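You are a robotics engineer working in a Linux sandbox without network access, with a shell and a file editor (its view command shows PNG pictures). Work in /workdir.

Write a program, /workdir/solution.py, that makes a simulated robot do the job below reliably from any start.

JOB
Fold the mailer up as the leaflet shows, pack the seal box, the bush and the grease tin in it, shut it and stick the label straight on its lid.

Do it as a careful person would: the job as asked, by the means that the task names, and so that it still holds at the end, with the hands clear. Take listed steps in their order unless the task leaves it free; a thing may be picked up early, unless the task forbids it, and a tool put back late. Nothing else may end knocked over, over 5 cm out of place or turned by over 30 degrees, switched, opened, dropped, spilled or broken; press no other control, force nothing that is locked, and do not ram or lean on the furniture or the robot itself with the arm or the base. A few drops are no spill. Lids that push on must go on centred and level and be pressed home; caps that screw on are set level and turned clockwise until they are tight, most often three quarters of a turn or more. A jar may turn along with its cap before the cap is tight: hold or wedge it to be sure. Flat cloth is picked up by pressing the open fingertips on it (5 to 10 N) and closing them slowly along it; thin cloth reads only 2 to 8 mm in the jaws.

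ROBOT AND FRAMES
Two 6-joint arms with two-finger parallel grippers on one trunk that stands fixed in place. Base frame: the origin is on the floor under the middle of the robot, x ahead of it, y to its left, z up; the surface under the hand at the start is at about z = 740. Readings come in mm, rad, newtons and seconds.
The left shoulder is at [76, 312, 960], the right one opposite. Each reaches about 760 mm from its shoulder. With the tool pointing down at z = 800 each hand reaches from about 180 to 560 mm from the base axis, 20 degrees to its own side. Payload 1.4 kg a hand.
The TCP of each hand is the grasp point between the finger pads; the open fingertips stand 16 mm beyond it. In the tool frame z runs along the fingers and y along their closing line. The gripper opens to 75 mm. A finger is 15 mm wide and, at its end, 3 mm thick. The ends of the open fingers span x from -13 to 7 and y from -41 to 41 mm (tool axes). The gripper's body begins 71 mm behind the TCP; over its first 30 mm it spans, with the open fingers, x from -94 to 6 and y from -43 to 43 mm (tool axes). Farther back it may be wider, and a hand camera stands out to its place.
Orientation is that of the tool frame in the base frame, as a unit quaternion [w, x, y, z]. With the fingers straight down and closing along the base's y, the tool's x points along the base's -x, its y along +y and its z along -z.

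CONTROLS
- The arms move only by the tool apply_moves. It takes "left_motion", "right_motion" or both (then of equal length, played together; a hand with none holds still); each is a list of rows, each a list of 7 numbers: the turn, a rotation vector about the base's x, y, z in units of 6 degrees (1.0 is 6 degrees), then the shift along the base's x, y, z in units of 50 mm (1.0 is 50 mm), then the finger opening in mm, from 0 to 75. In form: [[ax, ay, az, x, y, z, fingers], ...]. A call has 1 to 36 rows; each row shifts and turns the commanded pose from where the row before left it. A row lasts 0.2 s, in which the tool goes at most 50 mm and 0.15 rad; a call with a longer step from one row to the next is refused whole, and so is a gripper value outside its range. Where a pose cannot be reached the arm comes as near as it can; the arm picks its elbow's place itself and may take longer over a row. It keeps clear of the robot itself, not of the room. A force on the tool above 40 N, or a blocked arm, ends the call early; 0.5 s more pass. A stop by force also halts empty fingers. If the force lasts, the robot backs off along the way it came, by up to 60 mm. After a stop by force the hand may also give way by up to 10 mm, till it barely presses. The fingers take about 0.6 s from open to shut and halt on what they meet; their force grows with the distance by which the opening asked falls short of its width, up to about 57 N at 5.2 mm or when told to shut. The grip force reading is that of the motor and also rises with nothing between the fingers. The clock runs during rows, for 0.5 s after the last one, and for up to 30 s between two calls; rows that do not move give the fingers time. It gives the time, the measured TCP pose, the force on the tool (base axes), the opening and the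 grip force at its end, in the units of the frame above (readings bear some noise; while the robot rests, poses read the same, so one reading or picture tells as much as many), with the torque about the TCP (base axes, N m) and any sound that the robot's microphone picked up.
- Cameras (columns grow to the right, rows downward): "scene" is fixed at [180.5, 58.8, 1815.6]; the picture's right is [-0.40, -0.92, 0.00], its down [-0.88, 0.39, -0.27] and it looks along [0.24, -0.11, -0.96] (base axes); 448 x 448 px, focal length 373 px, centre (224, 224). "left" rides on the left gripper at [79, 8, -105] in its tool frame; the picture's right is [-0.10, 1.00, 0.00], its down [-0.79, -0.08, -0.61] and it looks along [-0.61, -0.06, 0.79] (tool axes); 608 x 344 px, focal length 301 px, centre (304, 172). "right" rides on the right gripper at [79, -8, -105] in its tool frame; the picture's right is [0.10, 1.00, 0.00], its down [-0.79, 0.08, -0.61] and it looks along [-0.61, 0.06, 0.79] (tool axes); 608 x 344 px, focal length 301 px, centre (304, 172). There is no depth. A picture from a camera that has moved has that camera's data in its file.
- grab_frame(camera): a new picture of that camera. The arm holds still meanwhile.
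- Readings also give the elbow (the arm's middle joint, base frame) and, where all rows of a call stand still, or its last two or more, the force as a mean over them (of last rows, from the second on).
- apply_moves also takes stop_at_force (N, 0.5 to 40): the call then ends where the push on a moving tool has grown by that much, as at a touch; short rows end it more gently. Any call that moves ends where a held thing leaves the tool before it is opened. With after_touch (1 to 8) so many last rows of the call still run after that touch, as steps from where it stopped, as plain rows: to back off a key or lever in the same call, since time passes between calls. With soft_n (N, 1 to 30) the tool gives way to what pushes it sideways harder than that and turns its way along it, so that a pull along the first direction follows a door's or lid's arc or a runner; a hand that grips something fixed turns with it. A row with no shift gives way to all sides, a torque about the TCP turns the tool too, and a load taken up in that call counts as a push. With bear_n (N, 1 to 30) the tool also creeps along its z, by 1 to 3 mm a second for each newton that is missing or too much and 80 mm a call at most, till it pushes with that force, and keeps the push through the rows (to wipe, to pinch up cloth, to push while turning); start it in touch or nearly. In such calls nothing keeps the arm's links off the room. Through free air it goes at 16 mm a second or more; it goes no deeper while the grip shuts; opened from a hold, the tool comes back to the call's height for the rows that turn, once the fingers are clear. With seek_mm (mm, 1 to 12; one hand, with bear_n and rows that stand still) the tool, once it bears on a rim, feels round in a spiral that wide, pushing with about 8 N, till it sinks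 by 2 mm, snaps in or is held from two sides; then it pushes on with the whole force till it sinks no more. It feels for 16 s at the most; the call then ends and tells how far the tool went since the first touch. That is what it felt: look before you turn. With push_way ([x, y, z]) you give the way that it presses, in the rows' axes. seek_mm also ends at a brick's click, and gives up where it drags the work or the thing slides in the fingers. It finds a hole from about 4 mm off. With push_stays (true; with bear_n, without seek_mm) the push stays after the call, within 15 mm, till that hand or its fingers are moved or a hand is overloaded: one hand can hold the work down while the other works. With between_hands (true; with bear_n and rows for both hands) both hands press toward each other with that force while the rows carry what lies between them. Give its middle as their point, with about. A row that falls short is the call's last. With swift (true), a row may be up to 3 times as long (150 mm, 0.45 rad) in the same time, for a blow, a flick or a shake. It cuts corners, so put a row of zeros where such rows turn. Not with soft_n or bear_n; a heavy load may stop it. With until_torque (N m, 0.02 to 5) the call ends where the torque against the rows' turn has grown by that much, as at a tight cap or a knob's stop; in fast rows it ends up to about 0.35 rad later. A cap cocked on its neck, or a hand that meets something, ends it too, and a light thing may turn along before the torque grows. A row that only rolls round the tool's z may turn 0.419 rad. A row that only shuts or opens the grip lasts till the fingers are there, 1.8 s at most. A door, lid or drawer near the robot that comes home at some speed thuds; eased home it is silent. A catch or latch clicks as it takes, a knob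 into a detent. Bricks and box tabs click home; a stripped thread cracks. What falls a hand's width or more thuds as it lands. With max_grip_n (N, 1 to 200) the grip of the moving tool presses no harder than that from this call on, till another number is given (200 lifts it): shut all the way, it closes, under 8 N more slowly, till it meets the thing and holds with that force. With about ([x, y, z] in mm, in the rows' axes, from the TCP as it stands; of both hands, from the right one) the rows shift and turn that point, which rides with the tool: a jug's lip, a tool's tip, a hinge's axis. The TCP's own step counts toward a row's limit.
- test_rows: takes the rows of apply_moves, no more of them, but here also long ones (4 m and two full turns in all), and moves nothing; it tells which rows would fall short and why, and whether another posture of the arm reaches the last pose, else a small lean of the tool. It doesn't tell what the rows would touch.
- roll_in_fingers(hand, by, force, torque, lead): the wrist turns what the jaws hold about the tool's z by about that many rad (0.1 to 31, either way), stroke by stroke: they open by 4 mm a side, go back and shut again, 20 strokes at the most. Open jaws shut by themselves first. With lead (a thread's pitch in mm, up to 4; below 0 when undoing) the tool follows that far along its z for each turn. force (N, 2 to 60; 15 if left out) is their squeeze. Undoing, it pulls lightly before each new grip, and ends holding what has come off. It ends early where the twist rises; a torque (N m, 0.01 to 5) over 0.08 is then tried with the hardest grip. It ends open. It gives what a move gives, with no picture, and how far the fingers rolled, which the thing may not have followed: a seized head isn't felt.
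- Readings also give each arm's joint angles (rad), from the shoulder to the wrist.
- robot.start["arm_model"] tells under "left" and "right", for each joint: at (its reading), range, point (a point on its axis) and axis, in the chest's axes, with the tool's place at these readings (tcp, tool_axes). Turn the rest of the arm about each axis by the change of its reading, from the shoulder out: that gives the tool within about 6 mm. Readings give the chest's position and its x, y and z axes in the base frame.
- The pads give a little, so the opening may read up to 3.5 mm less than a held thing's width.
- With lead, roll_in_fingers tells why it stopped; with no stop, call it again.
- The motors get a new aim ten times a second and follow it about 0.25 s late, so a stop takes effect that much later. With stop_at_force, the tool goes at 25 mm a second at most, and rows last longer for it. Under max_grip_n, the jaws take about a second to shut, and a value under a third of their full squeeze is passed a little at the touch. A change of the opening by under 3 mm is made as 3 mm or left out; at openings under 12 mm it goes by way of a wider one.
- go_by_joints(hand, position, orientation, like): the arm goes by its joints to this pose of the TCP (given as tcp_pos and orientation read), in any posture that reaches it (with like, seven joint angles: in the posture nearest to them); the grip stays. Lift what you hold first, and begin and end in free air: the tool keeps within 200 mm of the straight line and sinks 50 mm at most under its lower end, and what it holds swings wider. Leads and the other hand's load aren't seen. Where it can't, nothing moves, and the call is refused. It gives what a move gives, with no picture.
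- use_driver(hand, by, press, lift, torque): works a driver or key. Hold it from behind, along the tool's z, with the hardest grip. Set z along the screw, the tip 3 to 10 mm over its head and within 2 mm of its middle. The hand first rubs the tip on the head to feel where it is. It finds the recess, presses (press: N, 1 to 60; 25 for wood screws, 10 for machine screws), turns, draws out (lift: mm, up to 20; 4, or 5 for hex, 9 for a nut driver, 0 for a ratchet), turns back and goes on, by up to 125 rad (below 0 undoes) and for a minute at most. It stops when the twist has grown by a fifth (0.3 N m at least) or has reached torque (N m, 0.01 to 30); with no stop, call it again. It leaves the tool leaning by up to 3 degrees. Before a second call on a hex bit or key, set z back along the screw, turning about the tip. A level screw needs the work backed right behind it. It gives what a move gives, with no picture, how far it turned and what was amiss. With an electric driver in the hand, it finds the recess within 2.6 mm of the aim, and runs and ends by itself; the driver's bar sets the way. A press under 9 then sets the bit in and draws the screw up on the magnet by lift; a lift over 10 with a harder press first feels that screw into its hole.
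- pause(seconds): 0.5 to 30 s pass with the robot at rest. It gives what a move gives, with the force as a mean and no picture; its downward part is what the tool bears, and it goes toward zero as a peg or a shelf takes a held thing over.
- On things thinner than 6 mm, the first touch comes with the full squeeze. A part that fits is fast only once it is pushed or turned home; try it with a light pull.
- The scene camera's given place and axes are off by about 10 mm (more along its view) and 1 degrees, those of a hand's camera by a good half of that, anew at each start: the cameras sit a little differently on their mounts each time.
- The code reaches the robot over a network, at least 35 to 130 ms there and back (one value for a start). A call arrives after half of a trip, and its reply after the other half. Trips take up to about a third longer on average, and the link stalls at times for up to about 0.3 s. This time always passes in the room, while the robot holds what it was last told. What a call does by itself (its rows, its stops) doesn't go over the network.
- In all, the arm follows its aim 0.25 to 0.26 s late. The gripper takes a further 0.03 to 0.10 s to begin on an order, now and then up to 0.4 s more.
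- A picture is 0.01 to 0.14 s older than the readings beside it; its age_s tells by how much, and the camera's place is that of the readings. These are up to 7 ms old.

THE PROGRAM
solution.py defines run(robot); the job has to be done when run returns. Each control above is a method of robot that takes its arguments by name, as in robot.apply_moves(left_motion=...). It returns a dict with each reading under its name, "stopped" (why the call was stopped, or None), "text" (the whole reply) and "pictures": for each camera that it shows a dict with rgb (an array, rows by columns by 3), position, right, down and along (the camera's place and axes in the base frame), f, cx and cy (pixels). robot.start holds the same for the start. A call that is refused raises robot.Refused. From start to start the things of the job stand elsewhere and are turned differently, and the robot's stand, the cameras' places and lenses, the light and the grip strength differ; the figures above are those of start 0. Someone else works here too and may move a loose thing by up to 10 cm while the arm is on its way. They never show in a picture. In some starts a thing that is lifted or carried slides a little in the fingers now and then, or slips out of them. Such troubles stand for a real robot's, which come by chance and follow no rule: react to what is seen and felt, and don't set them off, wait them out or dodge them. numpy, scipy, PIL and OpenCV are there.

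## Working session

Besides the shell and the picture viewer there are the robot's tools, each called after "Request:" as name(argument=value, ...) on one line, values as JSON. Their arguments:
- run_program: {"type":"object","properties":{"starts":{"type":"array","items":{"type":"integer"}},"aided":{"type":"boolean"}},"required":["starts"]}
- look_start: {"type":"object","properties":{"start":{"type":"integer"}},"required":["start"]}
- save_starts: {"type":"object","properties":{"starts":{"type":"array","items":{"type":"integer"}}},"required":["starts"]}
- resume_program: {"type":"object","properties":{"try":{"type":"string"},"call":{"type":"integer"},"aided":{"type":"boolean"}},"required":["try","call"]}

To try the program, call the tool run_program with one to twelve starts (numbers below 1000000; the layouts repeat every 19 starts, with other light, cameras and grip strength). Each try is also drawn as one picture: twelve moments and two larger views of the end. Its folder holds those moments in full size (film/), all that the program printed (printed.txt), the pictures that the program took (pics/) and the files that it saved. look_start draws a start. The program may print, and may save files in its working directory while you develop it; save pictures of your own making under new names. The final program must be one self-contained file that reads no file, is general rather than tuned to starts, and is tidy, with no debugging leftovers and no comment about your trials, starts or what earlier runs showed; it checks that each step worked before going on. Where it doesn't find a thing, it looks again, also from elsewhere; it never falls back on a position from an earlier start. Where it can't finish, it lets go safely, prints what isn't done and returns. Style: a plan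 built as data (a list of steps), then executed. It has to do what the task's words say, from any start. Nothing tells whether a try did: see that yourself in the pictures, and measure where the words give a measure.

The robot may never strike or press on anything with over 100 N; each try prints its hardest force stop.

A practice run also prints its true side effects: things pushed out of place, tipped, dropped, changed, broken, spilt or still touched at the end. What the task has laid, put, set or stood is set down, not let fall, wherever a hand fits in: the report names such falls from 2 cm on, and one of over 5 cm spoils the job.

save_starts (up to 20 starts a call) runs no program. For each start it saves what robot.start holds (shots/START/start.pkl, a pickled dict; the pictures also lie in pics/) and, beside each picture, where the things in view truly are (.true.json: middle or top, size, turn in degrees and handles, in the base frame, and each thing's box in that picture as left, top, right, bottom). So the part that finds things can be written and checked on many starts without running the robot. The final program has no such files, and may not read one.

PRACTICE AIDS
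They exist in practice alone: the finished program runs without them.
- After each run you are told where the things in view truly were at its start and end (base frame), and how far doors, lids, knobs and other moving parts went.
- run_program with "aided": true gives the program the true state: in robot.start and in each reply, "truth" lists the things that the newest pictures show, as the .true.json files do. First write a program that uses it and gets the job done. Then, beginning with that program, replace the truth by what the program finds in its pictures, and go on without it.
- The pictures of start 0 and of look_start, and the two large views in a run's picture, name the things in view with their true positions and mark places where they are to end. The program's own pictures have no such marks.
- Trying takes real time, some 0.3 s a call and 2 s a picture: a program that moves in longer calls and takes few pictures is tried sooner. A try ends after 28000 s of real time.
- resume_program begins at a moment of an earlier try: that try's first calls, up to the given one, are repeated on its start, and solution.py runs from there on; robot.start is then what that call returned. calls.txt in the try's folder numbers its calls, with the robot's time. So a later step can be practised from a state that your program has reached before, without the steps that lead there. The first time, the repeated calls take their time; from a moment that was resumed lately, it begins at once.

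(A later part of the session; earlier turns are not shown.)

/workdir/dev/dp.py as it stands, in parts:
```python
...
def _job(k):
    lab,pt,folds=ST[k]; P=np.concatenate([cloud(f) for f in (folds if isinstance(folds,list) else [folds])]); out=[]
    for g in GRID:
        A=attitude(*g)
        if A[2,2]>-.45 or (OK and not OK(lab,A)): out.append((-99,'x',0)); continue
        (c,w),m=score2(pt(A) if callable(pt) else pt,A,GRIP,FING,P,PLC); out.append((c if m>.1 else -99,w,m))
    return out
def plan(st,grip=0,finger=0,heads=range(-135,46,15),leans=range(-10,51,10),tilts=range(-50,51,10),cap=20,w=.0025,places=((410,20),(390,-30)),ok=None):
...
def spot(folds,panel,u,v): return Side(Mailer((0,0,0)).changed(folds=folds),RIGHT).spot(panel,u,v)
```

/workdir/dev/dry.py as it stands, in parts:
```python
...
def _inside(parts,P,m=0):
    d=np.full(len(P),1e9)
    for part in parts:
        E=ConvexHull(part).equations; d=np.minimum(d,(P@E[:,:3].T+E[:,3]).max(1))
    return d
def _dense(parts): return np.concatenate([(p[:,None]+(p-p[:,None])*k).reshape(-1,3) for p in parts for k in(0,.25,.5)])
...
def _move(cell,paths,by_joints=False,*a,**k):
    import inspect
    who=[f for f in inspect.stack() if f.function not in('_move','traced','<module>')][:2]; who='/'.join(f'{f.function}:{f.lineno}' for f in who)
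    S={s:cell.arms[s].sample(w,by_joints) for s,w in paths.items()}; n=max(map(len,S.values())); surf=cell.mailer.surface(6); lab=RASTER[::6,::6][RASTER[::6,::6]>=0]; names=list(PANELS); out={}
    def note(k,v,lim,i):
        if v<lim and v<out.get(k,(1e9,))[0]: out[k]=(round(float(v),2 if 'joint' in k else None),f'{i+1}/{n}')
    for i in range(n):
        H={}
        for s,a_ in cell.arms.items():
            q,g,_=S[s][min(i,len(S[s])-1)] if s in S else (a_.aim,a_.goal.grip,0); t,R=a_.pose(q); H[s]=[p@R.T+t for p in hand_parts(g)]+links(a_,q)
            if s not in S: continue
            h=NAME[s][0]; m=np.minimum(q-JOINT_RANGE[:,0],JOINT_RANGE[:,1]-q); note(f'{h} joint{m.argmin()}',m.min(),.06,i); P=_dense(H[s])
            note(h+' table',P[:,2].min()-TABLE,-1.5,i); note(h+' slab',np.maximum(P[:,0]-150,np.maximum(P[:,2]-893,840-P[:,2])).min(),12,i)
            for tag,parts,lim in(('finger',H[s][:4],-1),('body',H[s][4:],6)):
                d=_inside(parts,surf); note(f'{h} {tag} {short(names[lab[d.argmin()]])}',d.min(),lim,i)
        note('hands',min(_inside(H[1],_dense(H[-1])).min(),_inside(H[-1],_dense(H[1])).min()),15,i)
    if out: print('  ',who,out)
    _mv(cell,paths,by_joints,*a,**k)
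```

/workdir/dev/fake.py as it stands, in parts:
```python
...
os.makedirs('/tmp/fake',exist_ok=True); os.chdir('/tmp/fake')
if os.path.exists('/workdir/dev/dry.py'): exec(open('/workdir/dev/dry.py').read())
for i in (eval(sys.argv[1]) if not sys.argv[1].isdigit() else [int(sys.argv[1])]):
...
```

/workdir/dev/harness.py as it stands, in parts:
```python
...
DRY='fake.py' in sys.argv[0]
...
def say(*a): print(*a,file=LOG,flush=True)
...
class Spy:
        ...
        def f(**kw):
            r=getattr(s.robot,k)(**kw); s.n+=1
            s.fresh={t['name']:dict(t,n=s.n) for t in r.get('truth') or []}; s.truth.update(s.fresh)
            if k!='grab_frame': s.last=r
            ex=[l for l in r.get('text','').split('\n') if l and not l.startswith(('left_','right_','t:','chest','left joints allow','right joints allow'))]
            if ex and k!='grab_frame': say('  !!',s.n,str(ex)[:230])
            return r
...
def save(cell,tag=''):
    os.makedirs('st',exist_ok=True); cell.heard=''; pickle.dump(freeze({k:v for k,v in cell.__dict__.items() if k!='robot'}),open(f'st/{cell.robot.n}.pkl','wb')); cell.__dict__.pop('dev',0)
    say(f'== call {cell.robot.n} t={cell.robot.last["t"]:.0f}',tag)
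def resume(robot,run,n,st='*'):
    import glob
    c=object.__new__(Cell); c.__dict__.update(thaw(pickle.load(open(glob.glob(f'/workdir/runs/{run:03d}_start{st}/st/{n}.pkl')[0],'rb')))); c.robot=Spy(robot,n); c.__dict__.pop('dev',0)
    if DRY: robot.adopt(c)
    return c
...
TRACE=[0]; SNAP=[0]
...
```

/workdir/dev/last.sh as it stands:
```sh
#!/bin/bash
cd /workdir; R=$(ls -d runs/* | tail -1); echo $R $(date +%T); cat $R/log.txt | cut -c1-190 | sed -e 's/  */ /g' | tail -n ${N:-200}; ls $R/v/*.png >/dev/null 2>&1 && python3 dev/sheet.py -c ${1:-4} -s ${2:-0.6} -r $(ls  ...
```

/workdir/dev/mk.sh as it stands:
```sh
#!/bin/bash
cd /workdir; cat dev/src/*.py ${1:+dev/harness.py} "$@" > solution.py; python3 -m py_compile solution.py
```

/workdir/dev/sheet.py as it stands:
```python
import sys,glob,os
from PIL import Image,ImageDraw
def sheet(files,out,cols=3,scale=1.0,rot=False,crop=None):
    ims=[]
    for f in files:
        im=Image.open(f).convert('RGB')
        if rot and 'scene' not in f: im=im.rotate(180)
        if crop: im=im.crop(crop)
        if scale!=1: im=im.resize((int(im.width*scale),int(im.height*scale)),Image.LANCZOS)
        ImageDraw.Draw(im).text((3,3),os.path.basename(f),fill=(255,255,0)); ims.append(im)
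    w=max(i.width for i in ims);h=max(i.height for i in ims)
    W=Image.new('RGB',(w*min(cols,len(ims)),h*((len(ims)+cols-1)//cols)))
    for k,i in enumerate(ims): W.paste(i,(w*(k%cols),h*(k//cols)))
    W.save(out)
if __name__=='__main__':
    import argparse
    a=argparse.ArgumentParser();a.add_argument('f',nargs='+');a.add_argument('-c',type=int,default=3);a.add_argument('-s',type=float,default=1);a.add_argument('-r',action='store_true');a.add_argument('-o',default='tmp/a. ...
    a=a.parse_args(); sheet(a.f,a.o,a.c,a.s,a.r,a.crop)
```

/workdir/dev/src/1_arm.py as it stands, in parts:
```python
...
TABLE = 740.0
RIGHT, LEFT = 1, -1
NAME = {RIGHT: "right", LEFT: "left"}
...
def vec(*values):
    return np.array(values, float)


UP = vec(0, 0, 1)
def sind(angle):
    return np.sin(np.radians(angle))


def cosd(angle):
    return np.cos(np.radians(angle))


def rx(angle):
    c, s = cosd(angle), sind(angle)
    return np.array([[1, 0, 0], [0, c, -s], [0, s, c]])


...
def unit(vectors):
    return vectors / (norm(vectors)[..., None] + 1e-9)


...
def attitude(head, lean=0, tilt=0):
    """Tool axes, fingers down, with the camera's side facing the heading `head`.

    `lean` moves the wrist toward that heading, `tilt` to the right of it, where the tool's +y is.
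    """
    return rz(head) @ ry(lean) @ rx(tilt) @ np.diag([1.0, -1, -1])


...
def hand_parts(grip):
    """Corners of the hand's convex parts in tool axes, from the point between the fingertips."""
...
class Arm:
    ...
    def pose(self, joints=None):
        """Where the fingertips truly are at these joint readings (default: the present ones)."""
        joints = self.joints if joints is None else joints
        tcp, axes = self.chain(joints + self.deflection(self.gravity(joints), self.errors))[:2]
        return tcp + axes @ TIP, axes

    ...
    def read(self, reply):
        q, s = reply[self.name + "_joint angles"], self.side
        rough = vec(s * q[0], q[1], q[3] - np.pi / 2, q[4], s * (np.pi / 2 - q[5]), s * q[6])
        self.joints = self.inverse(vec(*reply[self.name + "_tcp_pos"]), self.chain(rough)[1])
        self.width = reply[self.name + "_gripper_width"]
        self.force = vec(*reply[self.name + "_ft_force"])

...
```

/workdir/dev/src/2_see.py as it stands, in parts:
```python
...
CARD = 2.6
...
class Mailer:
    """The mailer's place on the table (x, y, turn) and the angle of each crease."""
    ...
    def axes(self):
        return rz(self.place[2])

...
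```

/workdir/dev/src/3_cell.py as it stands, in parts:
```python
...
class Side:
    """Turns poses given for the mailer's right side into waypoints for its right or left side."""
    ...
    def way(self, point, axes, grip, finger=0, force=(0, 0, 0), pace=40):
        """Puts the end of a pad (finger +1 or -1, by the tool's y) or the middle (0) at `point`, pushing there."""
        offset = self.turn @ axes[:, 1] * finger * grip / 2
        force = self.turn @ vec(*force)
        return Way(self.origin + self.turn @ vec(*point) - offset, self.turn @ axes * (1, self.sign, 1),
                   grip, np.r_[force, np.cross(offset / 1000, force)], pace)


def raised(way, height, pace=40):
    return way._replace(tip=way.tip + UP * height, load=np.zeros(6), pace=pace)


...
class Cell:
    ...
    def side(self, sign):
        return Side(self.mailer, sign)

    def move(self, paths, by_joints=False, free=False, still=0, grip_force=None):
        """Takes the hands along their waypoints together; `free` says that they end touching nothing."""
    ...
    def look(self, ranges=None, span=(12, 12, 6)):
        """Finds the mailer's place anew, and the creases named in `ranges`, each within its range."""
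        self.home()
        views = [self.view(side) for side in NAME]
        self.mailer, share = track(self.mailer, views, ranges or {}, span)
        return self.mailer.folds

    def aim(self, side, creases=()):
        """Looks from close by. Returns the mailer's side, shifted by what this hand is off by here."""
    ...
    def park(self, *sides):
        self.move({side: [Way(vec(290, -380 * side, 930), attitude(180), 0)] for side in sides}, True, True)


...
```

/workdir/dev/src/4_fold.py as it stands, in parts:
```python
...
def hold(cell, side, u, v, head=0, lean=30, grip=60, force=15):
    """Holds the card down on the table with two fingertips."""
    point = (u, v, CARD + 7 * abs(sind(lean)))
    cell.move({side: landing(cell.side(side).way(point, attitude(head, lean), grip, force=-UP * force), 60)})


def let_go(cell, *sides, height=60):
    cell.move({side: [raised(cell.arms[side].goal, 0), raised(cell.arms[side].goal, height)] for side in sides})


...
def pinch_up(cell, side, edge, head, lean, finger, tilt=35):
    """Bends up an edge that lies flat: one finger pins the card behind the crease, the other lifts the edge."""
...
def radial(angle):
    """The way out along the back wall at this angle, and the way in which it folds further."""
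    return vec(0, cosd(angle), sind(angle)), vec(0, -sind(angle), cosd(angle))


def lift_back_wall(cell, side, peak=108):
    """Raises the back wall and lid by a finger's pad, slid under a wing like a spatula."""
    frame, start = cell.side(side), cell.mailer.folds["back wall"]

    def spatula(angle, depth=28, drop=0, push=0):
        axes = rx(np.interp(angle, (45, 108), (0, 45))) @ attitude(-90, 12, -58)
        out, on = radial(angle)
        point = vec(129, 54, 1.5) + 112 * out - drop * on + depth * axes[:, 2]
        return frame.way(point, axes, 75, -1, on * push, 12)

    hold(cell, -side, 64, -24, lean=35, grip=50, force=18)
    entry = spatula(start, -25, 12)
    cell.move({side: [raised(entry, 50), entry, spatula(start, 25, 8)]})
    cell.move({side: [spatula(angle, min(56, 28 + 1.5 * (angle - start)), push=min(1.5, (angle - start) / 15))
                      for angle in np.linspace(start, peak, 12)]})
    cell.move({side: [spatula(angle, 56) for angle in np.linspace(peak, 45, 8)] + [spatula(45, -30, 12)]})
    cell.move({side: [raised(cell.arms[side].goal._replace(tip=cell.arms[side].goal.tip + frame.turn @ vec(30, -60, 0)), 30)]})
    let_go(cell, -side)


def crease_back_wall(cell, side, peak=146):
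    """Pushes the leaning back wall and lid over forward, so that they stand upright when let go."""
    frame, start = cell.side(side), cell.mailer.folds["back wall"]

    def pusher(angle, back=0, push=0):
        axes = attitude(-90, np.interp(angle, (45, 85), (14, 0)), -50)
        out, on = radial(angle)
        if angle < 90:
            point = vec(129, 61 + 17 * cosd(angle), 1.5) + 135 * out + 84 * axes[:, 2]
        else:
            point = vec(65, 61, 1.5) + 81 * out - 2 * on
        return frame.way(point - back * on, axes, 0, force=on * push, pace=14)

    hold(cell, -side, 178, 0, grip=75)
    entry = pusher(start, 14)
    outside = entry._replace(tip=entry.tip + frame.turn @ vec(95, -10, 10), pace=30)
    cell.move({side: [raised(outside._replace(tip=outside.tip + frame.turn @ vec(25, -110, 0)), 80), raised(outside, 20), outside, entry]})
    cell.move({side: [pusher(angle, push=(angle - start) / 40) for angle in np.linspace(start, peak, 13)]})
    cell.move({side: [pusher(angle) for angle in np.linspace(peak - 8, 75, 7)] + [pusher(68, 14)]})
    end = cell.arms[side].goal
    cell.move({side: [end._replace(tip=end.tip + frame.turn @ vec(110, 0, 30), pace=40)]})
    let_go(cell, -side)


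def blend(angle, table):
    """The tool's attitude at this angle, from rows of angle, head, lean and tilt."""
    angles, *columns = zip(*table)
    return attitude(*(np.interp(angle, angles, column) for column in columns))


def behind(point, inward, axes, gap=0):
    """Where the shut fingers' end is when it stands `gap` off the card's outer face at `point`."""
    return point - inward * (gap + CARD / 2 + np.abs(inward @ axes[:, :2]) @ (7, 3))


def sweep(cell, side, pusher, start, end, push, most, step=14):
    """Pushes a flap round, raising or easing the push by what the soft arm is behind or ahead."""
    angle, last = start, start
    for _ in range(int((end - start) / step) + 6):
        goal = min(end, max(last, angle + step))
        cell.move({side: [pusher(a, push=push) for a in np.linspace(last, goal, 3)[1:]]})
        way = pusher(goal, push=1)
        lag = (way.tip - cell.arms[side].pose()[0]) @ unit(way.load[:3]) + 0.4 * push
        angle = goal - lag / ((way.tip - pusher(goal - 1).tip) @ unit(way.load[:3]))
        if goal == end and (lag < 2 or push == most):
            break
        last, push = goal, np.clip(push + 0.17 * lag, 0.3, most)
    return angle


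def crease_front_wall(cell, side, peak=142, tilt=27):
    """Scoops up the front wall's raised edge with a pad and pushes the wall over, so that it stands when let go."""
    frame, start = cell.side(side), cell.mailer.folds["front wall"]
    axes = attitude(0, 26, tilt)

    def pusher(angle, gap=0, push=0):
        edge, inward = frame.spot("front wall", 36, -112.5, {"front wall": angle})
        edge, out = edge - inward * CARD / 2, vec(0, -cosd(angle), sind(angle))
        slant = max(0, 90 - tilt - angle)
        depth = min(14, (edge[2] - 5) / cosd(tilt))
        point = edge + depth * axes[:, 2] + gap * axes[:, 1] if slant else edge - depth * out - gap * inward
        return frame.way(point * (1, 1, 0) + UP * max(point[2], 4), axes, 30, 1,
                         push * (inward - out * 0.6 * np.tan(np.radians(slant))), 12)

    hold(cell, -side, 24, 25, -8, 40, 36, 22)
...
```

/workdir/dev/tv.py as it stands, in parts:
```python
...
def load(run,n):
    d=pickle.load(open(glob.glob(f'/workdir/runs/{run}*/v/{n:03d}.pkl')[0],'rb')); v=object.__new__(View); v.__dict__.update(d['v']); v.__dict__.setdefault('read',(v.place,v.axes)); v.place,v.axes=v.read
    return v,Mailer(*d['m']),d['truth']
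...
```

```bash
cd /workdir; cat > /tmp/a.py <<'E'
exec(open('/workdir/dev/dp.py').read())
for ear,end,wall,oth in(('back ear',1,'back wall','front wall'),('front ear',-1,'front wall','back wall')):
    st=[]; IN={}
    for a,w0,w1 in((0,56,78),(25,66,84),(50,70,85),(75,70,85),(100,68,82),(125,60,76),(150,54,68),(170,52,64)):
        F=[{wall:w,oth:78,'right '+ear:a} for w in(w1,)]; p,i=spot(F[0],ear,123,75*end); IN[a]=i
        st.append((a,lambda A,p=p,i=i:behind(p,i,A),F))
    def ok(a,A): return -A[:,2]@IN[a]<.12 and (-A[:,2]*.77-A[:,0]*.64)@IN[a]<.25
    plan(st,ok=ok,leans=range(0,51,10))
E
time python3 /tmp/a.py
```

```text
0 (-45, 40, -50) 1 T 0.23 | 25 (-75, 30, -50) 12 body 0.57 | 50 (-105, 30, -50) 16 f+r 0.63 | 75 (-120, 30, -50) 18 f+r 0.45 | 100 (-120, 30, -50) 20 body 0.45 | 125 (-120, 30, -40) 22 body 0.56 | 150 (-120, 30, -30) 20 cam 0.74 | 170 (-120, 30, -20) 16 body 0.95 | 
0 (30, 40, 40) 13 f-r 0.19 | 25 (30, 40, 40) 17 T 0.27 | 50 (30, 40, 40) 18 T 0.32 | 75 (15, 50, 10) 15 f-t 0.56 | 100 (15, 50, 0) 18 f-t 0.42 | 125 (15, 50, 0) 17 f+t 0.5 | 150 (15, 50, 0) 19 f+r 0.57 | 170 (15, 40, 0) 17 f+r 0.71 | 
real	0m18.279s
user	0m33.576s
sys	0m0.263s
```

```bash
cd /workdir; python3 - <<'E'
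p='dev/dp.py'; s=open(p).read()
s=s.replace("(folds if isinstance(folds,list) else [folds])]); out=[]","(folds if isinstance(folds,list) else [folds])]+EXTRA); out=[]")
s+='''
EXTRA=[]
def holder(u,v,head,lean,grip,z=None,tilt=0,grow=6):
    w=Side(Mailer((0,0,0)),LEFT).way((u,v,z or 7),attitude(head,lean,tilt),grip); out=[]
    for p in hand_parts(grip):
        p=p+unit(p-p.mean(0))*grow; out+=[(p[:,None]+(p-p[:,None])*k).reshape(-1,3) for k in np.linspace(0,.5,5)]
    return np.unique((np.concatenate(out)@w.axes.T+w.tip-UP*TABLE).round(),axis=0)
'''
open(p,'w').write(s)
E
cat > /tmp/a.py <<'E'
exec(open('/workdir/dev/dp.py').read())
EXTRA.append(holder(30,0,0,38,44))
for ear,end,wall,oth in(('back ear',1,'back wall','front wall'),('front ear',-1,'front wall','back wall')):
    st=[]; IN={}
    for a,w0,w1 in((0,56,76),(25,66,82),(50,70,84),(75,70,84),(100,68,82),(125,60,76),(150,54,68),(170,52,64)):
        F=[{wall:w,oth:78,'right '+ear:a} for w in(w1,)]; p,i=spot(F[0],ear,123,77*end); IN[a]=i
        st.append((a,lambda A,p=p,i=i:behind(p,i,A,3),F))
    def ok(a,A): return -A[:,2]@IN[a]<(.45 if a<30 else .15) and (-A[:,2]*.77-A[:,0]*.64)@IN[a]<.25
    plan(st,ok=ok,leans=range(0,51,10))
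E
time python3 /tmp/a.py
```

```text
0 (-75, 0, -50) 13 f+r 0.37 | 25 (-90, 0, -50) 16 f+r 0.66 | 50 (-105, 10, -50) 18 f+r 0.75 | 75 (-120, 20, -50) 19 f+r 0.54 | 100 (-120, 30, -50) 21 body 0.45 | 125 (-120, 30, -40) 23 f+t 0.56 | 150 (-120, 30, -30) 23 cam 0.73 | 170 (-105, 30, -20) 16 body 0.93 | 
0 (30, 40, 30) 13 f-r 0.36 | 25 (30, 40, 30) 17 f-r 0.44 | 50 (30, 40, 30) 19 f-t 0.5 | 75 (15, 50, 10) 19 f-t 0.55 | 100 (15, 50, 0) 21 f-t 0.41 | 125 (15, 50, 0) 20 f+r 0.49 | 150 (15, 50, 0) 21 cam 0.56 | 170 (15, 50, 0) 18 f+r 0.61 | 
real	0m22.784s
user	0m41.527s
sys	0m1.372s
```

```bash
cd /workdir; python3 - <<'E'
p='dev/src/4_fold.py'; s=open(p).read()
a=s.index('def crease_back_wall')
s=s[:a]+'''def blend(angle, table):
    """The tool's attitude at this angle, from rows of angle, head, lean and tilt."""
    angles, *columns = zip(*table)
    return attitude(*(np.interp(angle, angles, column) for column in columns))


def behind(point, inward, axes, gap=0):
    """Where the shut fingers' end is when it stands `gap` off the card's outer face at `point`."""
    return point - inward * (gap + CARD / 2 + np.abs(inward @ axes[:, :2]) @ (7, 3))


def sweep(cell, side, pusher, start, end, push, most, step=14):
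    """Pushes a flap round, raising or easing the push by what the soft arm is behind or ahead."""
    angle, last, stalls = start, start, 0
    while stalls < 3:
        goal = min(end, max(last, angle + step))
        cell.move({side: [pusher(a, push=push) for a in np.linspace(last, goal, 3)[1:]]})
        way = pusher(goal, push=1)
        lag = (way.tip - cell.arms[side].pose()[0]) @ unit(way.load[:3]) + 0.4 * push
        angle = goal - lag / ((way.tip - pusher(goal - 1).tip) @ unit(way.load[:3]))
        if goal == end and lag < 2:
            break
        stalls += (goal < last + 2) * (1.5 if push == most else 0.5)
        last, push = goal, np.clip(push + 0.17 * lag, 0.3, most)
    return angle


def dwell(cell, side, seconds):
    cell.move({side: [cell.arms[side].goal]}, still=int(5 * seconds))


def ease_back(pusher, reached, rest, gap):
    """Waypoints that follow a flap back to where it rests, and leave it."""
    return [pusher(angle) for angle in np.linspace(reached - 6, min(rest, reached - 6), 6)] + [pusher(min(rest, reached - 6), gap)]


def crease_back_wall(cell, side, peak=142):
    """Pushes the leaning back wall and lid over forward, so that they stand upright when let go."""
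    frame, start = cell.side(side), cell.mailer.folds["back wall"]

    def pusher(angle, gap=0, push=0):
        axes = attitude(-90, np.interp(angle, (45, 85), (14, 0)), -50)
        out, on = radial(angle)
        if angle < 90:
            point = vec(129, 61 + 17 * cosd(angle), 1.5) + 135 * out + 84 * axes[:, 2]
        else:
            point = vec(65, 61, 1.5) + 81 * out - 2 * on
        return frame.way(point - gap * on, axes, 0, force=on * push, pace=14)

    hold(cell, -side, 178, 0, grip=75)
    entry = pusher(start, 14)
    outside = frame.shifted(entry, 95, -10, 10)
    cell.move({side: [frame.shifted(outside, 25, -110, 80), raised(outside, 20), outside, entry]})
    cell.move({side: [pusher(angle, push=(angle - 40) / 40) for angle in np.linspace(start, 110, 9)]})
    reached = sweep(cell, side, pusher, 110, peak, 2.5, 5)
    dwell(cell, side, 14)
    ways = ease_back(pusher, reached, 70, 14)
    cell.move({side: ways + [frame.shifted(ways[-1], 110, 0, 30)]})
    let_go(cell, -side)


def crease_front_wall(cell, side, peak=142, tilt=27):
    """Scoops up the front wall's raised edge with a pad and pushes the wall over, so that it stands when let go."""
    frame, start = cell.side(side), cell.mailer.folds["front wall"]
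    bite = np.clip((58.5 * sind(start) - 4) / cosd(tilt), 3, 10)

    def pusher(angle, gap=0, push=0):
        axes = attitude(0, np.interp(angle, (40, 110), (26, 40)), tilt)
        edge, inward = frame.spot("front wall", 40, -112.5, {"front wall": angle})
        edge, out = edge - inward * CARD / 2, vec(0, -cosd(angle), sind(angle))
        slant, depth = max(0, 90 - tilt - angle), np.interp(angle, (15, 35, 63, 100), (bite, bite - 2, bite + 2, 14))
        point = edge + depth * rx(tilt) @ -UP + gap * axes[:, 1] if slant else edge - depth * out - gap * inward
        return frame.way(point * (1, 1, 0) + UP * max(point[2], 4), axes, 30, 1,
                         push * (inward - out * 0.6 * np.tan(np.radians(slant))), 12)

    hold(cell, -side, 28, 25, -8, 40, 36, 22)
    entry = pusher(start, 10)
    cell.move({side: [raised(entry, 70), raised(entry, 15), entry, pusher(start), pusher(start, push=3)]})
    reached = sweep(cell, side, pusher, start, peak, 3.5, 7)
    dwell(cell, side, 14)
    ways = ease_back(pusher, reached, 72, 10)
    cell.move({side: ways + [raised(ways[-1], 60)]})
    let_go(cell, -side)


EAR_SWEEPS = {"back": (1, [(0, -78, 5, -50), (50, -105, 12, -50), (100, -118, 28, -50), (125, -120, 30, -40), (170, -108, 30, -22)]),
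              "front": (-1, [(50, 30, 40, 30), (85, 15, 46, 8), (170, 15, 46, 0)])}


def crease_ear(cell, side, end, peak=170):
    """Pushes an ear round until it nearly lies against its wall, so that it stays square when let go."""
    frame, (sign, attitudes) = cell.side(side), EAR_SWEEPS[end]
    ear, wall = end + " ear", end + " wall"
    start = frame.folds[ear]

    def pusher(angle, gap=0, push=0):
        axes = blend(angle, attitudes)
        standing = np.interp(angle, (start, start + 25, 100, 170), (frame.folds[wall], 83, 83, 62))
        point, inward = frame.spot(ear, 123, 77 * sign, {ear: angle, wall: standing})
        return frame.way(behind(point, inward, axes, gap), axes, 0, force=inward * push, pace=14)

    hold(cell, -side, 30, 0, 0, 38, 44, 20)
    entry = pusher(start, 12)
    outside = frame.shifted(entry, 32, 0, 5)
    cell.move({side: [frame.shifted(outside, 25, -15 - 15 * sign, 70), outside, entry]})
    reached = sweep(cell, side, pusher, start, peak, 1.2, 4, 22)
    dwell(cell, side, 3)
    ways = ease_back(pusher, reached, 90, 10)
    cell.move({side: ways + [frame.shifted(ways[-1], 25, -10 - 10 * sign, 60)]})
    let_go(cell, -side)
'''
open(p,'w').write(s)
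p='dev/src/3_cell.py'; s=open(p).read()
s=s.replace('''

def raised(way''','''
    def shifted(self, way, *shift, pace=30):
        return way._replace(tip=way.tip + self.turn @ vec(*shift), load=np.zeros(6), pace=pace)


def raised(way''',1)
open(p,'w').write(s)
p='dev/src/4_fold.py'; s=open(p).read()
s=s.replace("cell.move({side: [raised(cell.arms[side].goal._replace(tip=cell.arms[side].goal.tip + frame.turn @ vec(30, -60, 0)), 30)]})","cell.move({side: [frame.shifted(cell.arms[side].goal, 30, -60, 30)]})")
open(p,'w').write(s)
E
cat > dev/x3.py <<'E'
def rng(a,b,d): return (d,d) if DRY else (a,b)
@guard
def run(robot):
    c=resume(robot,42,142,5); TRACE[0]=99; c.mailer.folds['front wall']=75
    crease_back_wall(c,LEFT); c.look({'back wall':rng(40,100,80)}); save(c,'back')
    crease_front_wall(c,RIGHT); c.look({'front wall':rng(40,100,80)}); save(c,'front')
    for s in(RIGHT,LEFT):
        for e in('back','front'):
            crease_ear(c,s,e); f=c.look({e+' wall':rng(40,95,66),f'{NAME[s]} {e} ear':rng(0,110,90)}); save(c,e); TRACE[0]=99*(s==RIGHT)
            if f[f'{NAME[s]} {e} ear']<60: return
E
dev/mk.sh dev/x3.py; python3 dev/fake.py 5 2>&1| tail -40 | cut -c1-200
```

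```text
-- 5
   crease_back_wall:950/run:1112 {'l body llw': (-8, '13/13'), 'l finger llw': (-8, '13/13')}
   sweep:913/crease_back_wall:951 {'l finger llw': (-8, '1/2'), 'l body llw': (-14, '2/2')}
   sweep:913/crease_back_wall:951 {'l finger llw': (-5, '1/2'), 'l body llw': (-14, '1/2')}
   dwell:925/crease_back_wall:952 {'l finger llw': (-3, '1/1'), 'l body llw': (-10, '1/1')}
   crease_back_wall:954/run:1112 {'l finger llw': (-8, '9/18'), 'l body llw': (-16, '2/18')}
== call 152 t=37 back
   hold:826/crease_front_wall:972 {'l body l': (6, '7/18'), 'l body tf': (-9, '9/18')}
   sweep:913/crease_front_wall:975 {'r finger fw': (-2, '1/2')}
   sweep:913/crease_front_wall:975 {'hands': (11, '2/2')}
   dwell:925/crease_front_wall:976 {'hands': (11, '1/1')}
   crease_front_wall:978/run:1113 {'hands': (12, '1/9'), 'r finger fw': (-3, '5/9')}
   let_go:830/crease_front_wall:979 {'l body tf': (-8, '8/10'), 'l body l': (5, '9/10')}
== call 162 t=69 front
   hold:826/crease_ear:998 {'l body tf': (-3, '11/18')}
   sweep:913/crease_ear:1002 {'r finger rbe': (-3, '2/4')}
   sweep:913/crease_ear:1002 {'r finger rbe': (-2, '1/4')}
   sweep:913/crease_ear:1002 {'r body rlw': (1, '2/2')}
   sweep:913/crease_ear:1002 {'r finger rlw': (-4, '1/2'), 'r body rlw': (-5, '1/2'), 'r finger l': (-8, '2/2'), 'r body l': (-13, '2/2')}
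   dwell:925/crease_ear:1003 {'r finger l': (-8, '1/1'), 'r body l': (-13, '1/1')}
   crease_ear:1005/run:1116 {'r finger rlw': (-7, '1/15'), 'r body l': (-12, '1/15'), 'r body rlw': (-7, '2/15')}
   let_go:830/crease_ear:1006 {'l body tf': (-3, '1/9')}
== call 175 t=98 back
   sweep:913/crease_ear:1002 {'r finger rfe': (-2, '2/3')}
   crease_ear:1005/run:1116 {'r finger fw': (-1, '1/10')}
== call 188 t=124 front
   hold:826/crease_ear:998 {'r body rbe': (6, '18/18')}
   sweep:913/crease_ear:1002 {'l finger lbe': (-4, '2/4')}
   sweep:913/crease_ear:1002 {'l body llw': (5, '2/2')}
   dwell:925/crease_ear:1003 {'l body llw': (5, '1/1')}
   let_go:830/crease_ear:1006 {'r body rbe': (6, '7/9')}
== call 201 t=153 back
   hold:826/crease_ear:998 {'r body rbe': (6, '18/18')}
   sweep:913/crease_ear:1002 {'l finger lfe': (-3, '1/3')}
   let_go:830/crease_ear:1006 {'r body rbe': (6, '7/9')}
== call 214 t=178 front
dry ok
```

Request:
resume_program(try="042_start5", call=142, aided=true)

```text
start 5: the program ran to its end; ended at 456 s after 98 calls; force stops 0; side effects: none; picture: runs/044_start5/film.png
truly, at the start (base frame, mm): mailer middle [440.0, -51.0, 741.0], turned -91.0 degrees; seal box middle [476.0, 268.0, 748.0], turned -32.0 degrees; mailer inside top [444.0, -51.0, 743.0], turned -91.0 degrees; bush middle [608.0, 206.0, 749.0], turned 171.0 degrees; grease tin middle [608.0, 294.0, 749.0], turned -75.0 degrees; label middle [626.0, -426.0, 815.0], turned -94.0 degrees; mailer front wall middle [357.0, -50.0, 741.0], turned to 0.0 degrees (shut 90.0, open 0.0); mailer right front ear middle [357.0, -161.0, 741.0], turned to -0.0 degrees (shut 90.0, open 0.0); mailer left front ear middle [359.0, 61.0, 741.0], turned to -0.0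 degrees (shut 90.0, open 0.0); mailer right outer wall middle [439.0, -171.0, 741.0], turned to -0.0 degrees (shut 90.0, open 0.0); mailer right wall top middle [438.0, -204.0, 741.0], turned to 0.0 degrees (shut 90.0, open 0.0); mailer left outer wall middle [441.0, 70.0, 741.0], turned to -0.0 degrees (shut 90.0, open 0.0); mailer right inner wall middle [438.0, -236.0, 741.0], turned to 0.0 degrees (shut 90.0, open 0.0); mailer left wall top middle [442.0, 103.0, 741.0], turned to 0.0 degrees (shut 90.0, open 0.0); mailer back wall middle [524.0, -51.0, 741.0], turned to -0.0 degrees (shut 90.0, open 0.0); mailer right back ear middle [521.0, -163.0, 741.0], turned to 0.0 degrees (shut 90.0, open 0.0)
truly, at the end (base frame, mm): mailer middle [418.0, -21.0, 741.0], turned -93.0 degrees; seal box middle [476.0, 268.0, 748.0], turned -32.0 degrees; mailer inside top [422.0, -22.0, 743.0], turned -93.0 degrees; bush middle [608.0, 206.0, 749.0], turned 171.0 degrees; grease tin middle [608.0, 294.0, 749.0], turned -75.0 degrees; label middle [626.0, -426.0, 815.0], turned -94.0 degrees; mailer right front ear middle [368.0, -105.0, 777.0], turned to 93.9 degrees (shut 90.0, open 0.0); mailer left front ear middle [377.0, 65.0, 777.0], turned to 98.0 degrees (shut 90.0, open 0.0); mailer left lid wing middle [527.0, 73.0, 842.0], turned to 10.7 degrees (shut 90.0, open 0.0); mailer right lid wing middle [520.0, -128.0, 840.0], turned to 0.0 degrees (shut 90.0, open 0.0); mailer right back ear middle [460.0, -110.0, 778.0], turned to 92.9 degrees (shut 90.0, open 0.0); mailer right wall top middle [409.0, -175.0, 742.0], turned to -0.2 degrees (shut 90.0, open 0.0); mailer left back ear middle [469.0, 60.0, 777.0], turned to 98.4 degrees (shut 90.0, open 0.0); mailer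 left wall top middle [426.0, 132.0, 742.0], turned to 0.0 degrees (shut 90.0, open 0.0); mailer right outer wall middle [411.0, -142.0, 742.0], turned to 0.0 degrees (shut 90.0, open 0.0); mailer right inner wall middle [408.0, -207.0, 742.0], turned to 0.2 degrees (shut 90.0, open 0.0)
truly, parts that move: mailer front wall turns from 90 (shut) to 0 (open) degrees: 0 at the start, 0 to 85.4 on the way, 63.9 at the end; mailer right front ear turns from 90 (shut) to 0 (open) degrees: -0 at the start, -0 to 165.3 on the way, 93.9 at the end; mailer left front ear turns from 90 (shut) to 0 (open) degrees: -0 at the start, -0 to 170 on the way, 98 at the end; mailer right outer wall turns from 90 (shut) to 0 (open) degrees: -0 at the start, -0 to -0 on the way, 0 at the end; mailer right wall top turns from 90 (shut) to 0 (open) degrees: 0 at the start, -0.2 to 0 on the way, -0.2 at the end; mailer left outer wall turns from 90 (shut) to 0 (open) degrees: -0 at the start, -0 to -0 on the way, 0 at the end; mailer right inner wall turns from 90 (shut) to 0 (open) degrees: 0 at the start, 0 to 0.2 on the way, 0.2 at the end; mailer left wall top turns from 90 (shut) to 0 (open) degrees: 0 at the start, 0 to 0 on the way, 0 at the end
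```

```bash
cd /workdir; dev/last.sh 3 0.6 3 | sed -e "s/, 'llw': 1[01]//; s/'llw': 1[01], //"
```

```text
runs/044_start5 23:41:58
 143 r at [178 0 6] err [ 2.2 -0.5 -4.1] F [-0. 0.8 18.1] cmd [ 0. 0. -15.] w 75 {'fw': 75, 'bw': 72}
 145 l at [-65 35 78] err [-0.3 -5. -3.8] F [ 0.6 3.6 -0.2] cmd [ 0. -1.6 -0.6] w 0 {'bw': 113}
 146 l at [-65 17 70] err [-1.8 -6.6 -6.9] F [0.1 5.3 0.1] cmd [ 0. -2.1 -1.4] w 0 {'llw': 11}
 147 l at [-65 -2 53] err [-1.3 6. 2.7] F [-0.5 2.7 2. ] cmd [ 0. -0.7 -0.9] w 0 {'lbe': -2, 'rbe': -2, 'l': 3, 'bw': 136}
 148 l at [-65 -2 53] err [-1.4 4.6 1.2] F [-0.5 1.4 2.3] cmd [-0. -1.3 -1.7] w 0 {'lbe': -3, 'rbe': -3, 'l': 4, 'bw': 137}
 149 l at [-65 -2 53] err [-1.4 3.3 0.1] F [1. 1.9 2.5] cmd [-0. -1.8 -2.3] w 0 {'lbe': -4, 'rbe': -4, 'l': 4, 'bw': 138}
 150 l at [-65 -2 53] err [-1.1 3.1 -0.5] F [-0.1 2.2 2.3] cmd [-0. -2.2 -2.8] w 0 {'lbe': -5, 'rbe': -5, 'l': 4, 'bw': 138}
 151 l at [-65 -2 53] err [-1.6 1.7 -1.9] F [0.5 0.9 2.3] cmd [-0. -2.5 -3.2] w 0 {'lbe': -7, 'rbe': -7, 'l': 5, 'bw': 139}
 153 l at [-65 -2 53] err [-1.6 1.6 -1.9] F [0.5 1.8 1.9] cmd [-0. -2.5 -3.2] w 0 {'lbe': -7, 'rbe': -7, 'l': 5, 'bw': 139}
 159 pose [416.9 -21.5 -91. ] -truth [-1.1 0.5 -0. ] {'fw': (75, -99), 'bw': (83, -99), 'row': (-4, -99), 'rwt': (3, 0), 'riw': (5, 0), 'llw': (10, 11), 'liw': (3, 0)}
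== call 159 t=292 back
 160 l at [-28 25 7] err [ -3.7 -10. -13.9] F [-1. -0.2 26.7] cmd [ 0. 0. -22.] w 36 {'bw': 74, 'fw': 75}
 161 r at [ 44 -54 51] err [-5.6 17.6 12.2] F [-0.3 -0.2 0.4] cmd [-0. 2.9 0.8] w 30 {'bw': 74, 'fw': 68}
 162 r at [ 44 -43 52] err [-4. 23.4 17.4] F [-0.8 -0.2 0.6] cmd [-0. 3.5 0.1] w 30 {'bw': 74, 'fw': 68}
 163 r at [ 44 -12 41] err [ 0.4 0.7 -1.9] F [-0.1 -1. 0.4] cmd [ 0. 0.2 -0.2] w 30 {'bw': 74, 'fw': 68}
 164 r at [44 -6 35] err [ 0.4 -0.3 -1.9] F [ 1.4 -0.4 1.6] cmd [ 0. 0.2 -0.2] w 30 {'bw': 74, 'fw': 68}
 166 r at [44 -6 35] err [ 0.4 -0.3 -1.9] F [-0.6 -0.1 0.5] cmd [ 0. 0.2 -0.2] w 30 {'bw': 74, 'fw': 68}
 172 pose [411.3 -21.5 -93. ] -truth [-5.7 -0.5 0. ] {'fw': (63, -99), 'bw': (74, -99), 'riw': (3, 0), 'llw': (10, 11)}
== call 172 t=328 front
 173 l at [-30 0 7] err [-4.3 -7.5 -8.3] F [-1.9 -0.8 25.2] cmd [ 0. 0. -20.] w 44 {'bw': 74, 'fw': 63}
 175 r at [124 52 25] err [-1.9 1.7 -1.5] F [ 0.1 4.5 -2.1] cmd [-0.4 -1.1 0.2] w 0 {'rbe': 20, 'bw': 78, 'fw': 63}
 176 r at [120 40 26] err [-0.9 2.6 -0. ] F [ 1.3 3.4 -1.4] cmd [-1. -1.1 0.1] w 0 {'rbe': 39, 'bw': 78, 'fw': 63}
 177 r at [112 30 27] err [-2.7 1.9 0.9] F [ 1.7 1.8 -1.3] cmd [-1.6 -0.9 0.1] w 0 {'rbe': 61, 'bw': 78, 'fw': 63}
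 178 r at [98 22 28] err [-1.2 2.2 1. ] F [ 0.8 0.9 -0.8] cmd [-1.7 -0.2 0. ] w 0 {'rbe': 82, 'bw': 78, 'fw': 63}
 179 r at [82 22 29] err [-1.7 1.8 1.2] F [ 0.6 1. -0.6] cmd [-1.6 0.4 -0.1] w 0 {'rbe': 106, 'bw': 77, 'fw': 63}
 180 r at [67 32 32] err [-0.6 2.2 0.2] F [ 1. -0.7 -1. ] cmd [-1.1 0.9 -0.2] w 0 {'rbe': 129, 'bw': 69, 'fw': 63}
 181 r at [57 45 30] err [0.5 3. 1.3] F [ 1.7 -2.4 -0.7] cmd [-0.5 1. -0.4] w 0 {'rbe': 152, 'bw': 60, 'fw': 63}
 182 r at [53 55 27] err [ 2.3 2. -0.2] F [ 1.5 -1.7 0. ] cmd [-0.2 0.8 -0.4] w 0 {'rbe': 172, 'bw': 58, 'fw': 63}
 183 r at [53 55 27] err [ 2.2 2. -0. ] F [ 1.8 -0.7 1.7] cmd [-0.2 0.8 -0.4] w 0 {'rbe': 172, 'bw': 58, 'fw': 63}
 189 pose [410.9 -21. -92.9] -truth [-6.1 1. 0.1] {'fw': (63, -99), 'bw': (60, -99), 'rbe': (100, 99), 'llw': (11, 11)}
== call 189 t=361 back
 190 l at [-30 0 7] err [-1.8 -6.6 -7.8] F [-2.6 0.2 26.9] cmd [ 0. 0. -20.] w 44 {'bw': 60, 'fw': 63, 'rbe': 99}
 192 r at [122 -48 26] err [-0.8 -2.3 -0.4] F [ 0.5 -2.2 -0.4] cmd [-0.5 1.1 0.2] w 0 {'rfe': 19, 'fw': 77, 'bw': 60, 'rbe': 99}
 193 r at [117 -37 27] err [-1.3 -3.9 -1.2] F [ 1. -2.5 0.2] cmd [-1.1 1.2 0.1] w 0 {'rfe': 35, 'fw': 84, 'bw': 60, 'rbe': 99}
 194 r at [111 -29 28] err [-2.9 -1.9 0.4] F [ 0.8 -1.4 0.2] cmd [-1.8 1. 0.1] w 0 {'rfe': 61, 'fw': 84, 'bw': 60, 'rbe': 99}
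 195 r at [ 98 -22 28] err [-4.6 0.8 2.3] F [ 1.4 -0.9 0.7] cmd [-1.9 0.2 0. ] w 0 {'rfe': 90, 'rbe': 99, 'fw': 75, 'bw': 60}
 196 r at [ 80 -23 30] err [-2. -1.2 -0. ] F [ 0.4 -0.8 0.5] cmd [-1.2 -0.5 -0.1] w 0 {'rfe': 112, 'rbe': 99, 'fw': 71, 'bw': 60}
 197 r at [ 66 -33 32] err [-0.5 -1.4 -0.1] F [ 0.8 1.3 -0.2] cmd [-0.7 -0.7 -0.2] w 0 {'rfe': 134, 'bw': 60, 'fw': 67, 'rbe': 99}
 198 r at [ 55 -49 29] err [-1.1 -1.5 -0.7] F [0.5 1. 0.4] cmd [-0.3 -0.7 -0.3] w 0 {'rfe': 159, 'fw': 64, 'bw': 60, 'rbe': 99}
 199 r at [ 53 -56 26] err [-0.9 1.4 0.2] F [ 1. -0.5 1.2] cmd [-0.1 -0.4 -0.2] w 0 {'rfe': 165, 'fw': 63, 'bw': 60, 'rbe': 99}
 200 r at [ 53 -56 26] err [-0.8 1.5 0.3] F [0.9 0.8 0.4] cmd [-0.1 -0.4 -0.2] w 0 {'rfe': 165, 'fw': 63, 'bw': 60, 'rbe': 99}
 206 pose [409.6 -21.2 -93. ] -truth [-7.4 0.8 0. ] {'fw': (64, -99), 'bw': (59, -99), 'rfe': (97, 96), 'rbe': (100, 99), 'llw': (11, 11)}
== call 206 t=391 front
 207 r at [30 0 7] err [ 2. -8.6 -8.2] F [ 2.4 -0.6 27. ] cmd [ 0. 0. -20.] w 44 {'rfe': 96, 'rbe': 97, 'fw': 63, 'bw': 60}
 209 l at [-124 53 25] err [ 1.9 0.3 -3.7] F [-0.7 3.1 -1.3] cmd [ 0.4 -1.1 0.2] w 0 {'lbe': 21, 'rbe': 96, 'rfe': 96, 'bw': 79, 'fw': 63}
 210 l at [-119 39 26] err [ 1.6 0.7 -0.9] F [-0.7 3.3 -1. ] cmd [ 0.9 -1. 0.1] w 0 {'lbe': 42, 'rbe': 96, 'rfe': 96, 'bw': 79, 'fw': 63}
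 211 l at [-110 28 28] err [ 1.5 1.3 -0. ] F [-1. 2.8 -1. ] cmd [ 1.2 -0.6 0.1] w 0 {'lbe': 64, 'rbe': 96, 'rfe': 96, 'bw': 79, 'fw': 63}
 212 l at [-96 22 28] err [1. 1.6 0.6] F [-1.1 1.6 -1.5] cmd [ 1.3 -0.1 0. ] w 0 {'lbe': 85, 'rbe': 96, 'rfe': 96, 'bw': 79, 'fw': 63}
 213 l at [-80 23 30] err [ 1.5 0.2 -0.8] F [-1.2 0.2 1.4] cmd [ 1.1 0.4 -0.1] w 0 {'lbe': 109, 'rbe': 96, 'rfe': 96, 'bw': 78, 'fw': 63}
 214 l at [-66 33 32] err [-0.6 -1.7 -1.6] F [-1.7 -2.6 1.3] cmd [ 0.8 0.7 -0.2] w 0 {'lbe': 128, 'rfe': 96, 'rbe': 96, 'fw': 63, 'bw': 69}
 215 l at [-58 44 30] err [0. 1.5 1.4] F [-0.7 -2.3 0.4] cmd [ 0.6 1.1 -0.4] w 0 {'lbe': 149, 'rfe': 96, 'rbe': 96, 'bw': 62, 'fw': 63}
 216 l at [-53 55 27] err [-0.9 0.4 -0.3] F [-2.3 -3. 0.8] cmd [ 0.2 1.1 -0.6] w 0 {'lbe': 171, 'bw': 61, 'rfe': 96, 'rbe': 96, 'fw': 63}
 217 l at [-53 55 27] err [-1. 0.5 -0. ] F [-0.4 -0.6 -0.3] cmd [ 0.2 1.1 -0.6] w 0 {'lbe': 171, 'bw': 61, 'rfe': 96, 'rbe': 96, 'fw': 63}
 223 pose [409.5 -22.1 -93.1] -truth [-8.5 -0.1 -0.1] {'fw': (64, -99), 'bw': (61, -99), 'rfe': (97, 96), 'rbe': (96, 95), 'lbe': (98, 98), 'llw': (11, 11)}
== call 223 t=424 back
 240 pose [408.8 -21.5 -93. ] -truth [-9.2 -0.5 -0. ] {'fw': (65, -99), 'bw': (61, -99), 'rfe': (95, 94), 'rbe': (93, 93), 'lfe': (97, 98), 'lbe': (98, 98), 'llw': (11, 11)}
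== call 240 t=454 front
```

```bash
cd /workdir; cat >> dev/src/4_fold.py <<'E'


def hold_floor(cell, side, force=18):
    """Holds the floor down between the standing walls."""
    hold(cell, side, 42, -10, -90, 28, 30, force)


def press_ears(cell, side, ends=("front", "back"), force=5):
    """Stands the front or back wall, or both, upright by pressing down on the top of an ear."""
    frame, axes = cell.side(side), attitude(-8, 24)

    def presser(share, push=0):
        points = []
        for end in ends:
            sign, wall = EAR_SWEEPS[end][0], end + " wall"
            angle = frame.folds[wall] + (92 - frame.folds[wall]) * share
            points.append(frame.spot(end + " ear", 128, 99.7 * sign, {wall: angle})[0])
        grip = np.clip(abs(points[0][1] - points[-1][1]) - 3, 0, 75)
        return frame.way(np.mean(points, 0), axes, grip, force=-UP * push * len(ends), pace=6)

    cell.move({side: [raised(presser(0), 70), raised(presser(0), 22, 20)]}, still=1)
    frame = cell.aim(side, [f"{NAME[side]} {end} ear" for end in ends] + [end + " wall" for end in ends])
    cell.move({side: [raised(presser(0), 12, 10), presser(0), presser(0, force)]})
    cell.move({side: [presser(share, force) for share in np.linspace(0, 1, 7)]})


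ROLL_ATTITUDES = [(20, -90, 10, -55), (90, -90, 20, -42), (135, -90, 28, -22), (180, -90, 28, 0)]


def roll_side(cell, side):
    """Raises a side wall, rolls its inner wall over the ears and squeezes the two together."""
    frame = cell.side(side)
    outer, top = frame.folds["outer wall"], frame.folds["wall top"] + frame.folds["inner wall"]
    start = outer + top
    room = frame.spot("inner wall", 212.4, 0)[0][2] - CARD / 2

    def pusher(angle, gap=0, push=0):
        axes = blend(angle, ROLL_ATTITUDES)
        up = np.interp(angle, (start, max(start + 20, 130)), (outer, 92))
        folds = {"outer wall": up, "wall top": (angle - up) / 2, "inner wall": (angle - up) / 2}
        reach = np.interp(angle, (50, 100), (212.4, 195))
        point, inward = frame.spot("inner wall", reach, -6, folds)
        point = point - inward * (CARD / 2 + gap)
        depth = np.interp(angle, (start, 45, 100), (np.clip(1.7 * (room - 4), 4, 12), 14, 0))
        point = point + depth * axes[:, 2] - axes[:, 1] * np.interp(angle, (45, 135, 200), (5, 3, 0))
        grip = min(np.interp(angle, (110, 175, 195), (0, 70, 70)), np.interp(angle, (195, 235, 270), (75, 33, 10)))
        return frame.way(point + UP * np.interp(angle, (135, 180), (0, 3)), axes, grip, 1, inward * push, 14)

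    hold_floor(cell, -side)
    entry = pusher(start)
    outside = entry._replace(tip=entry.tip + frame.turn @ vec(28, 0, 0), pace=20)
    cell.move({side: [raised(outside, 70), raised(outside, 15), outside, entry._replace(pace=7)]})
    sweep(cell, side, pusher, start, 215, 1, 4, 18)
    cell.move({side: [pusher(angle, push=2 * (270 - angle) / 55) for angle in np.linspace(215, 270, 6)]})
    squeeze = pusher(270)
    cell.move({side: [squeeze._replace(grip=0)]}, still=5, grip_force=22)
    cell.move({side: [squeeze._replace(grip=30)]}, still=2, grip_force=200)
    let_go(cell, side, -side, height=90)
E
cat > dev/x3.py <<'E'
def rng(a,b,d): return (d,d) if DRY else (a,b)
@guard
def run(robot):
    c=resume(robot,44,240,5); TRACE[0]=0
    for s in(RIGHT,LEFT):
        c.park(-s); say('pinch',pinch_up(c,s,(212.4,-2),-90,15,-1,30))
        f=c.look({NAME[s]+' inner wall':rng(0,30,10)}); save(c,'pinched')
    TRACE[0]=99; press_ears(c,LEFT); dwell(c,LEFT,6); let_go(c,LEFT)
    c.look({'front wall':rng(50,95,78),'back wall':rng(50,95,82)}); save(c,'raised')
    roll_side(c,RIGHT); say(repr([l for l in c.heard.split('\n') if 'sound' in l or 'click' in l]))
    c.look({'right outer wall':rng(30,100,90),'right wall top':rng(0,100,90),'right inner wall':rng(0,100,90)}); save(c,'rolled')
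E
dev/mk.sh dev/x3.py; python3 dev/fake.py 5 2>&1| tail -40 | cut -c1-200
```

```text
-- 5
pinch False
== call 248 t=26 pinched
pinch False
== call 256 t=51 pinched
   press_ears:1030/run:1173 {'l finger lfe': (-2, '3/7')}
== call 262 t=67 raised
   roll_side:1058/run:1175 {'r table': (-3, '14/18')}
   sweep:913/roll_side:1059 {'r finger riw': (-2, '1/4')}
   sweep:913/roll_side:1059 {'hands': (13, '4/4')}
   sweep:913/roll_side:1059 {'hands': (0, '3/3')}
   sweep:913/roll_side:1059 {'hands': (2, '1/2')}
   sweep:913/roll_side:1059 {'hands': (-2, '2/2')}
   roll_side:1060/run:1175 {'hands': (-9, '3/6')}
   roll_side:1062/run:1175 {'r finger rfe': (-3, '1/1'), 'hands': (-3, '1/1')}
   roll_side:1063/run:1175 {'hands': (-3, '1/1')}
   let_go:830/roll_side:1064 {'hands': (-3, '1/9')}
[]
   home:703/truth_look:1128 {'hands': (11, '1/9')}
== call 280 t=96 rolled
dry ok
```

```bash
cd /workdir; python3 - <<'E'
p='dev/dry.py'; s=open(p).read()
s=s.replace("        note('hands',min(_inside(H[1],_dense(H[-1])).min(),_inside(H[-1],_dense(H[1])).min()),15,i)","""        PN=['f+t','f+r','f-t','f-r','body','wrist','cam','motor','link','fore']
        d=[(_inside([p],_dense(H[-g])).min(),NAME[g][0]+PN[k]) for g in NAME for k,p in enumerate(H[g])]; note('hands '+min(d)[1],min(d)[0],15,i)""")
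open(p,'w').write(s)
E
python3 dev/fake.py 5 2>&1| grep hands | cut -c1-200
```

```text
   sweep:913/roll_side:1059 {'hands lmotor': (13, '4/4')}
   sweep:913/roll_side:1059 {'hands rbody': (0, '3/3'), 'hands lmotor': (2, '2/3')}
   sweep:913/roll_side:1059 {'hands rbody': (2, '1/2'), 'hands rmotor': (3, '2/2')}
   sweep:913/roll_side:1059 {'hands rmotor': (-2, '2/2')}
   roll_side:1060/run:1175 {'hands rmotor': (-9, '3/6')}
   roll_side:1062/run:1175 {'r finger rfe': (-3, '1/1'), 'hands rmotor': (-3, '1/1')}
   roll_side:1063/run:1175 {'hands rmotor': (-3, '1/1')}
   let_go:830/roll_side:1064 {'hands rmotor': (-3, '1/9'), 'hands lmotor': (9, '2/9'), 'hands rbody': (9, '7/9')}
   home:703/truth_look:1128 {'hands rmotor': (11, '1/9')}
```

```bash
cd /workdir; sed -i 's/hold(cell, side, 42, -10, -90, 28, 30, force)/hold(cell, side, 38, -2, -50, 34, 26, force)/; s/(135, -90, 28, -22), (180, -90, 28, 0)\]/(135, -90, 28, -25), (180, -90, 28, -8), (240, -90, 28, 0)]/' dev/src/4_fold.py; dev/mk.sh dev/x3.py; python3 dev/fake.py 5 2>&1| tail -12 | cut -c1-200
```

```text
== call 262 t=67 raised
   hold:826/hold_floor:1011 {'l finger lfe': (-1, '16/16'), 'l body lfe': (6, '16/16')}
   roll_side:1058/run:1175 {'r table': (-3, '14/18')}
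   sweep:913/roll_side:1059 {'r finger riw': (-2, '1/4')}
   sweep:913/roll_side:1059 {'hands lf-r': (15, '1/2'), 'hands lbody': (14, '2/2')}
   sweep:913/roll_side:1059 {'hands rbody': (14, '1/2'), 'hands lbody': (13, '2/2')}
   roll_side:1060/run:1175 {'hands lbody': (12, '3/6')}
   roll_side:1062/run:1175 {'r finger rfe': (-3, '1/1')}
   let_go:830/roll_side:1064 {'l finger lfe': (-1, '6/9'), 'l body lfe': (6, '6/9')}
[]
== call 280 t=95 rolled
dry ok
```

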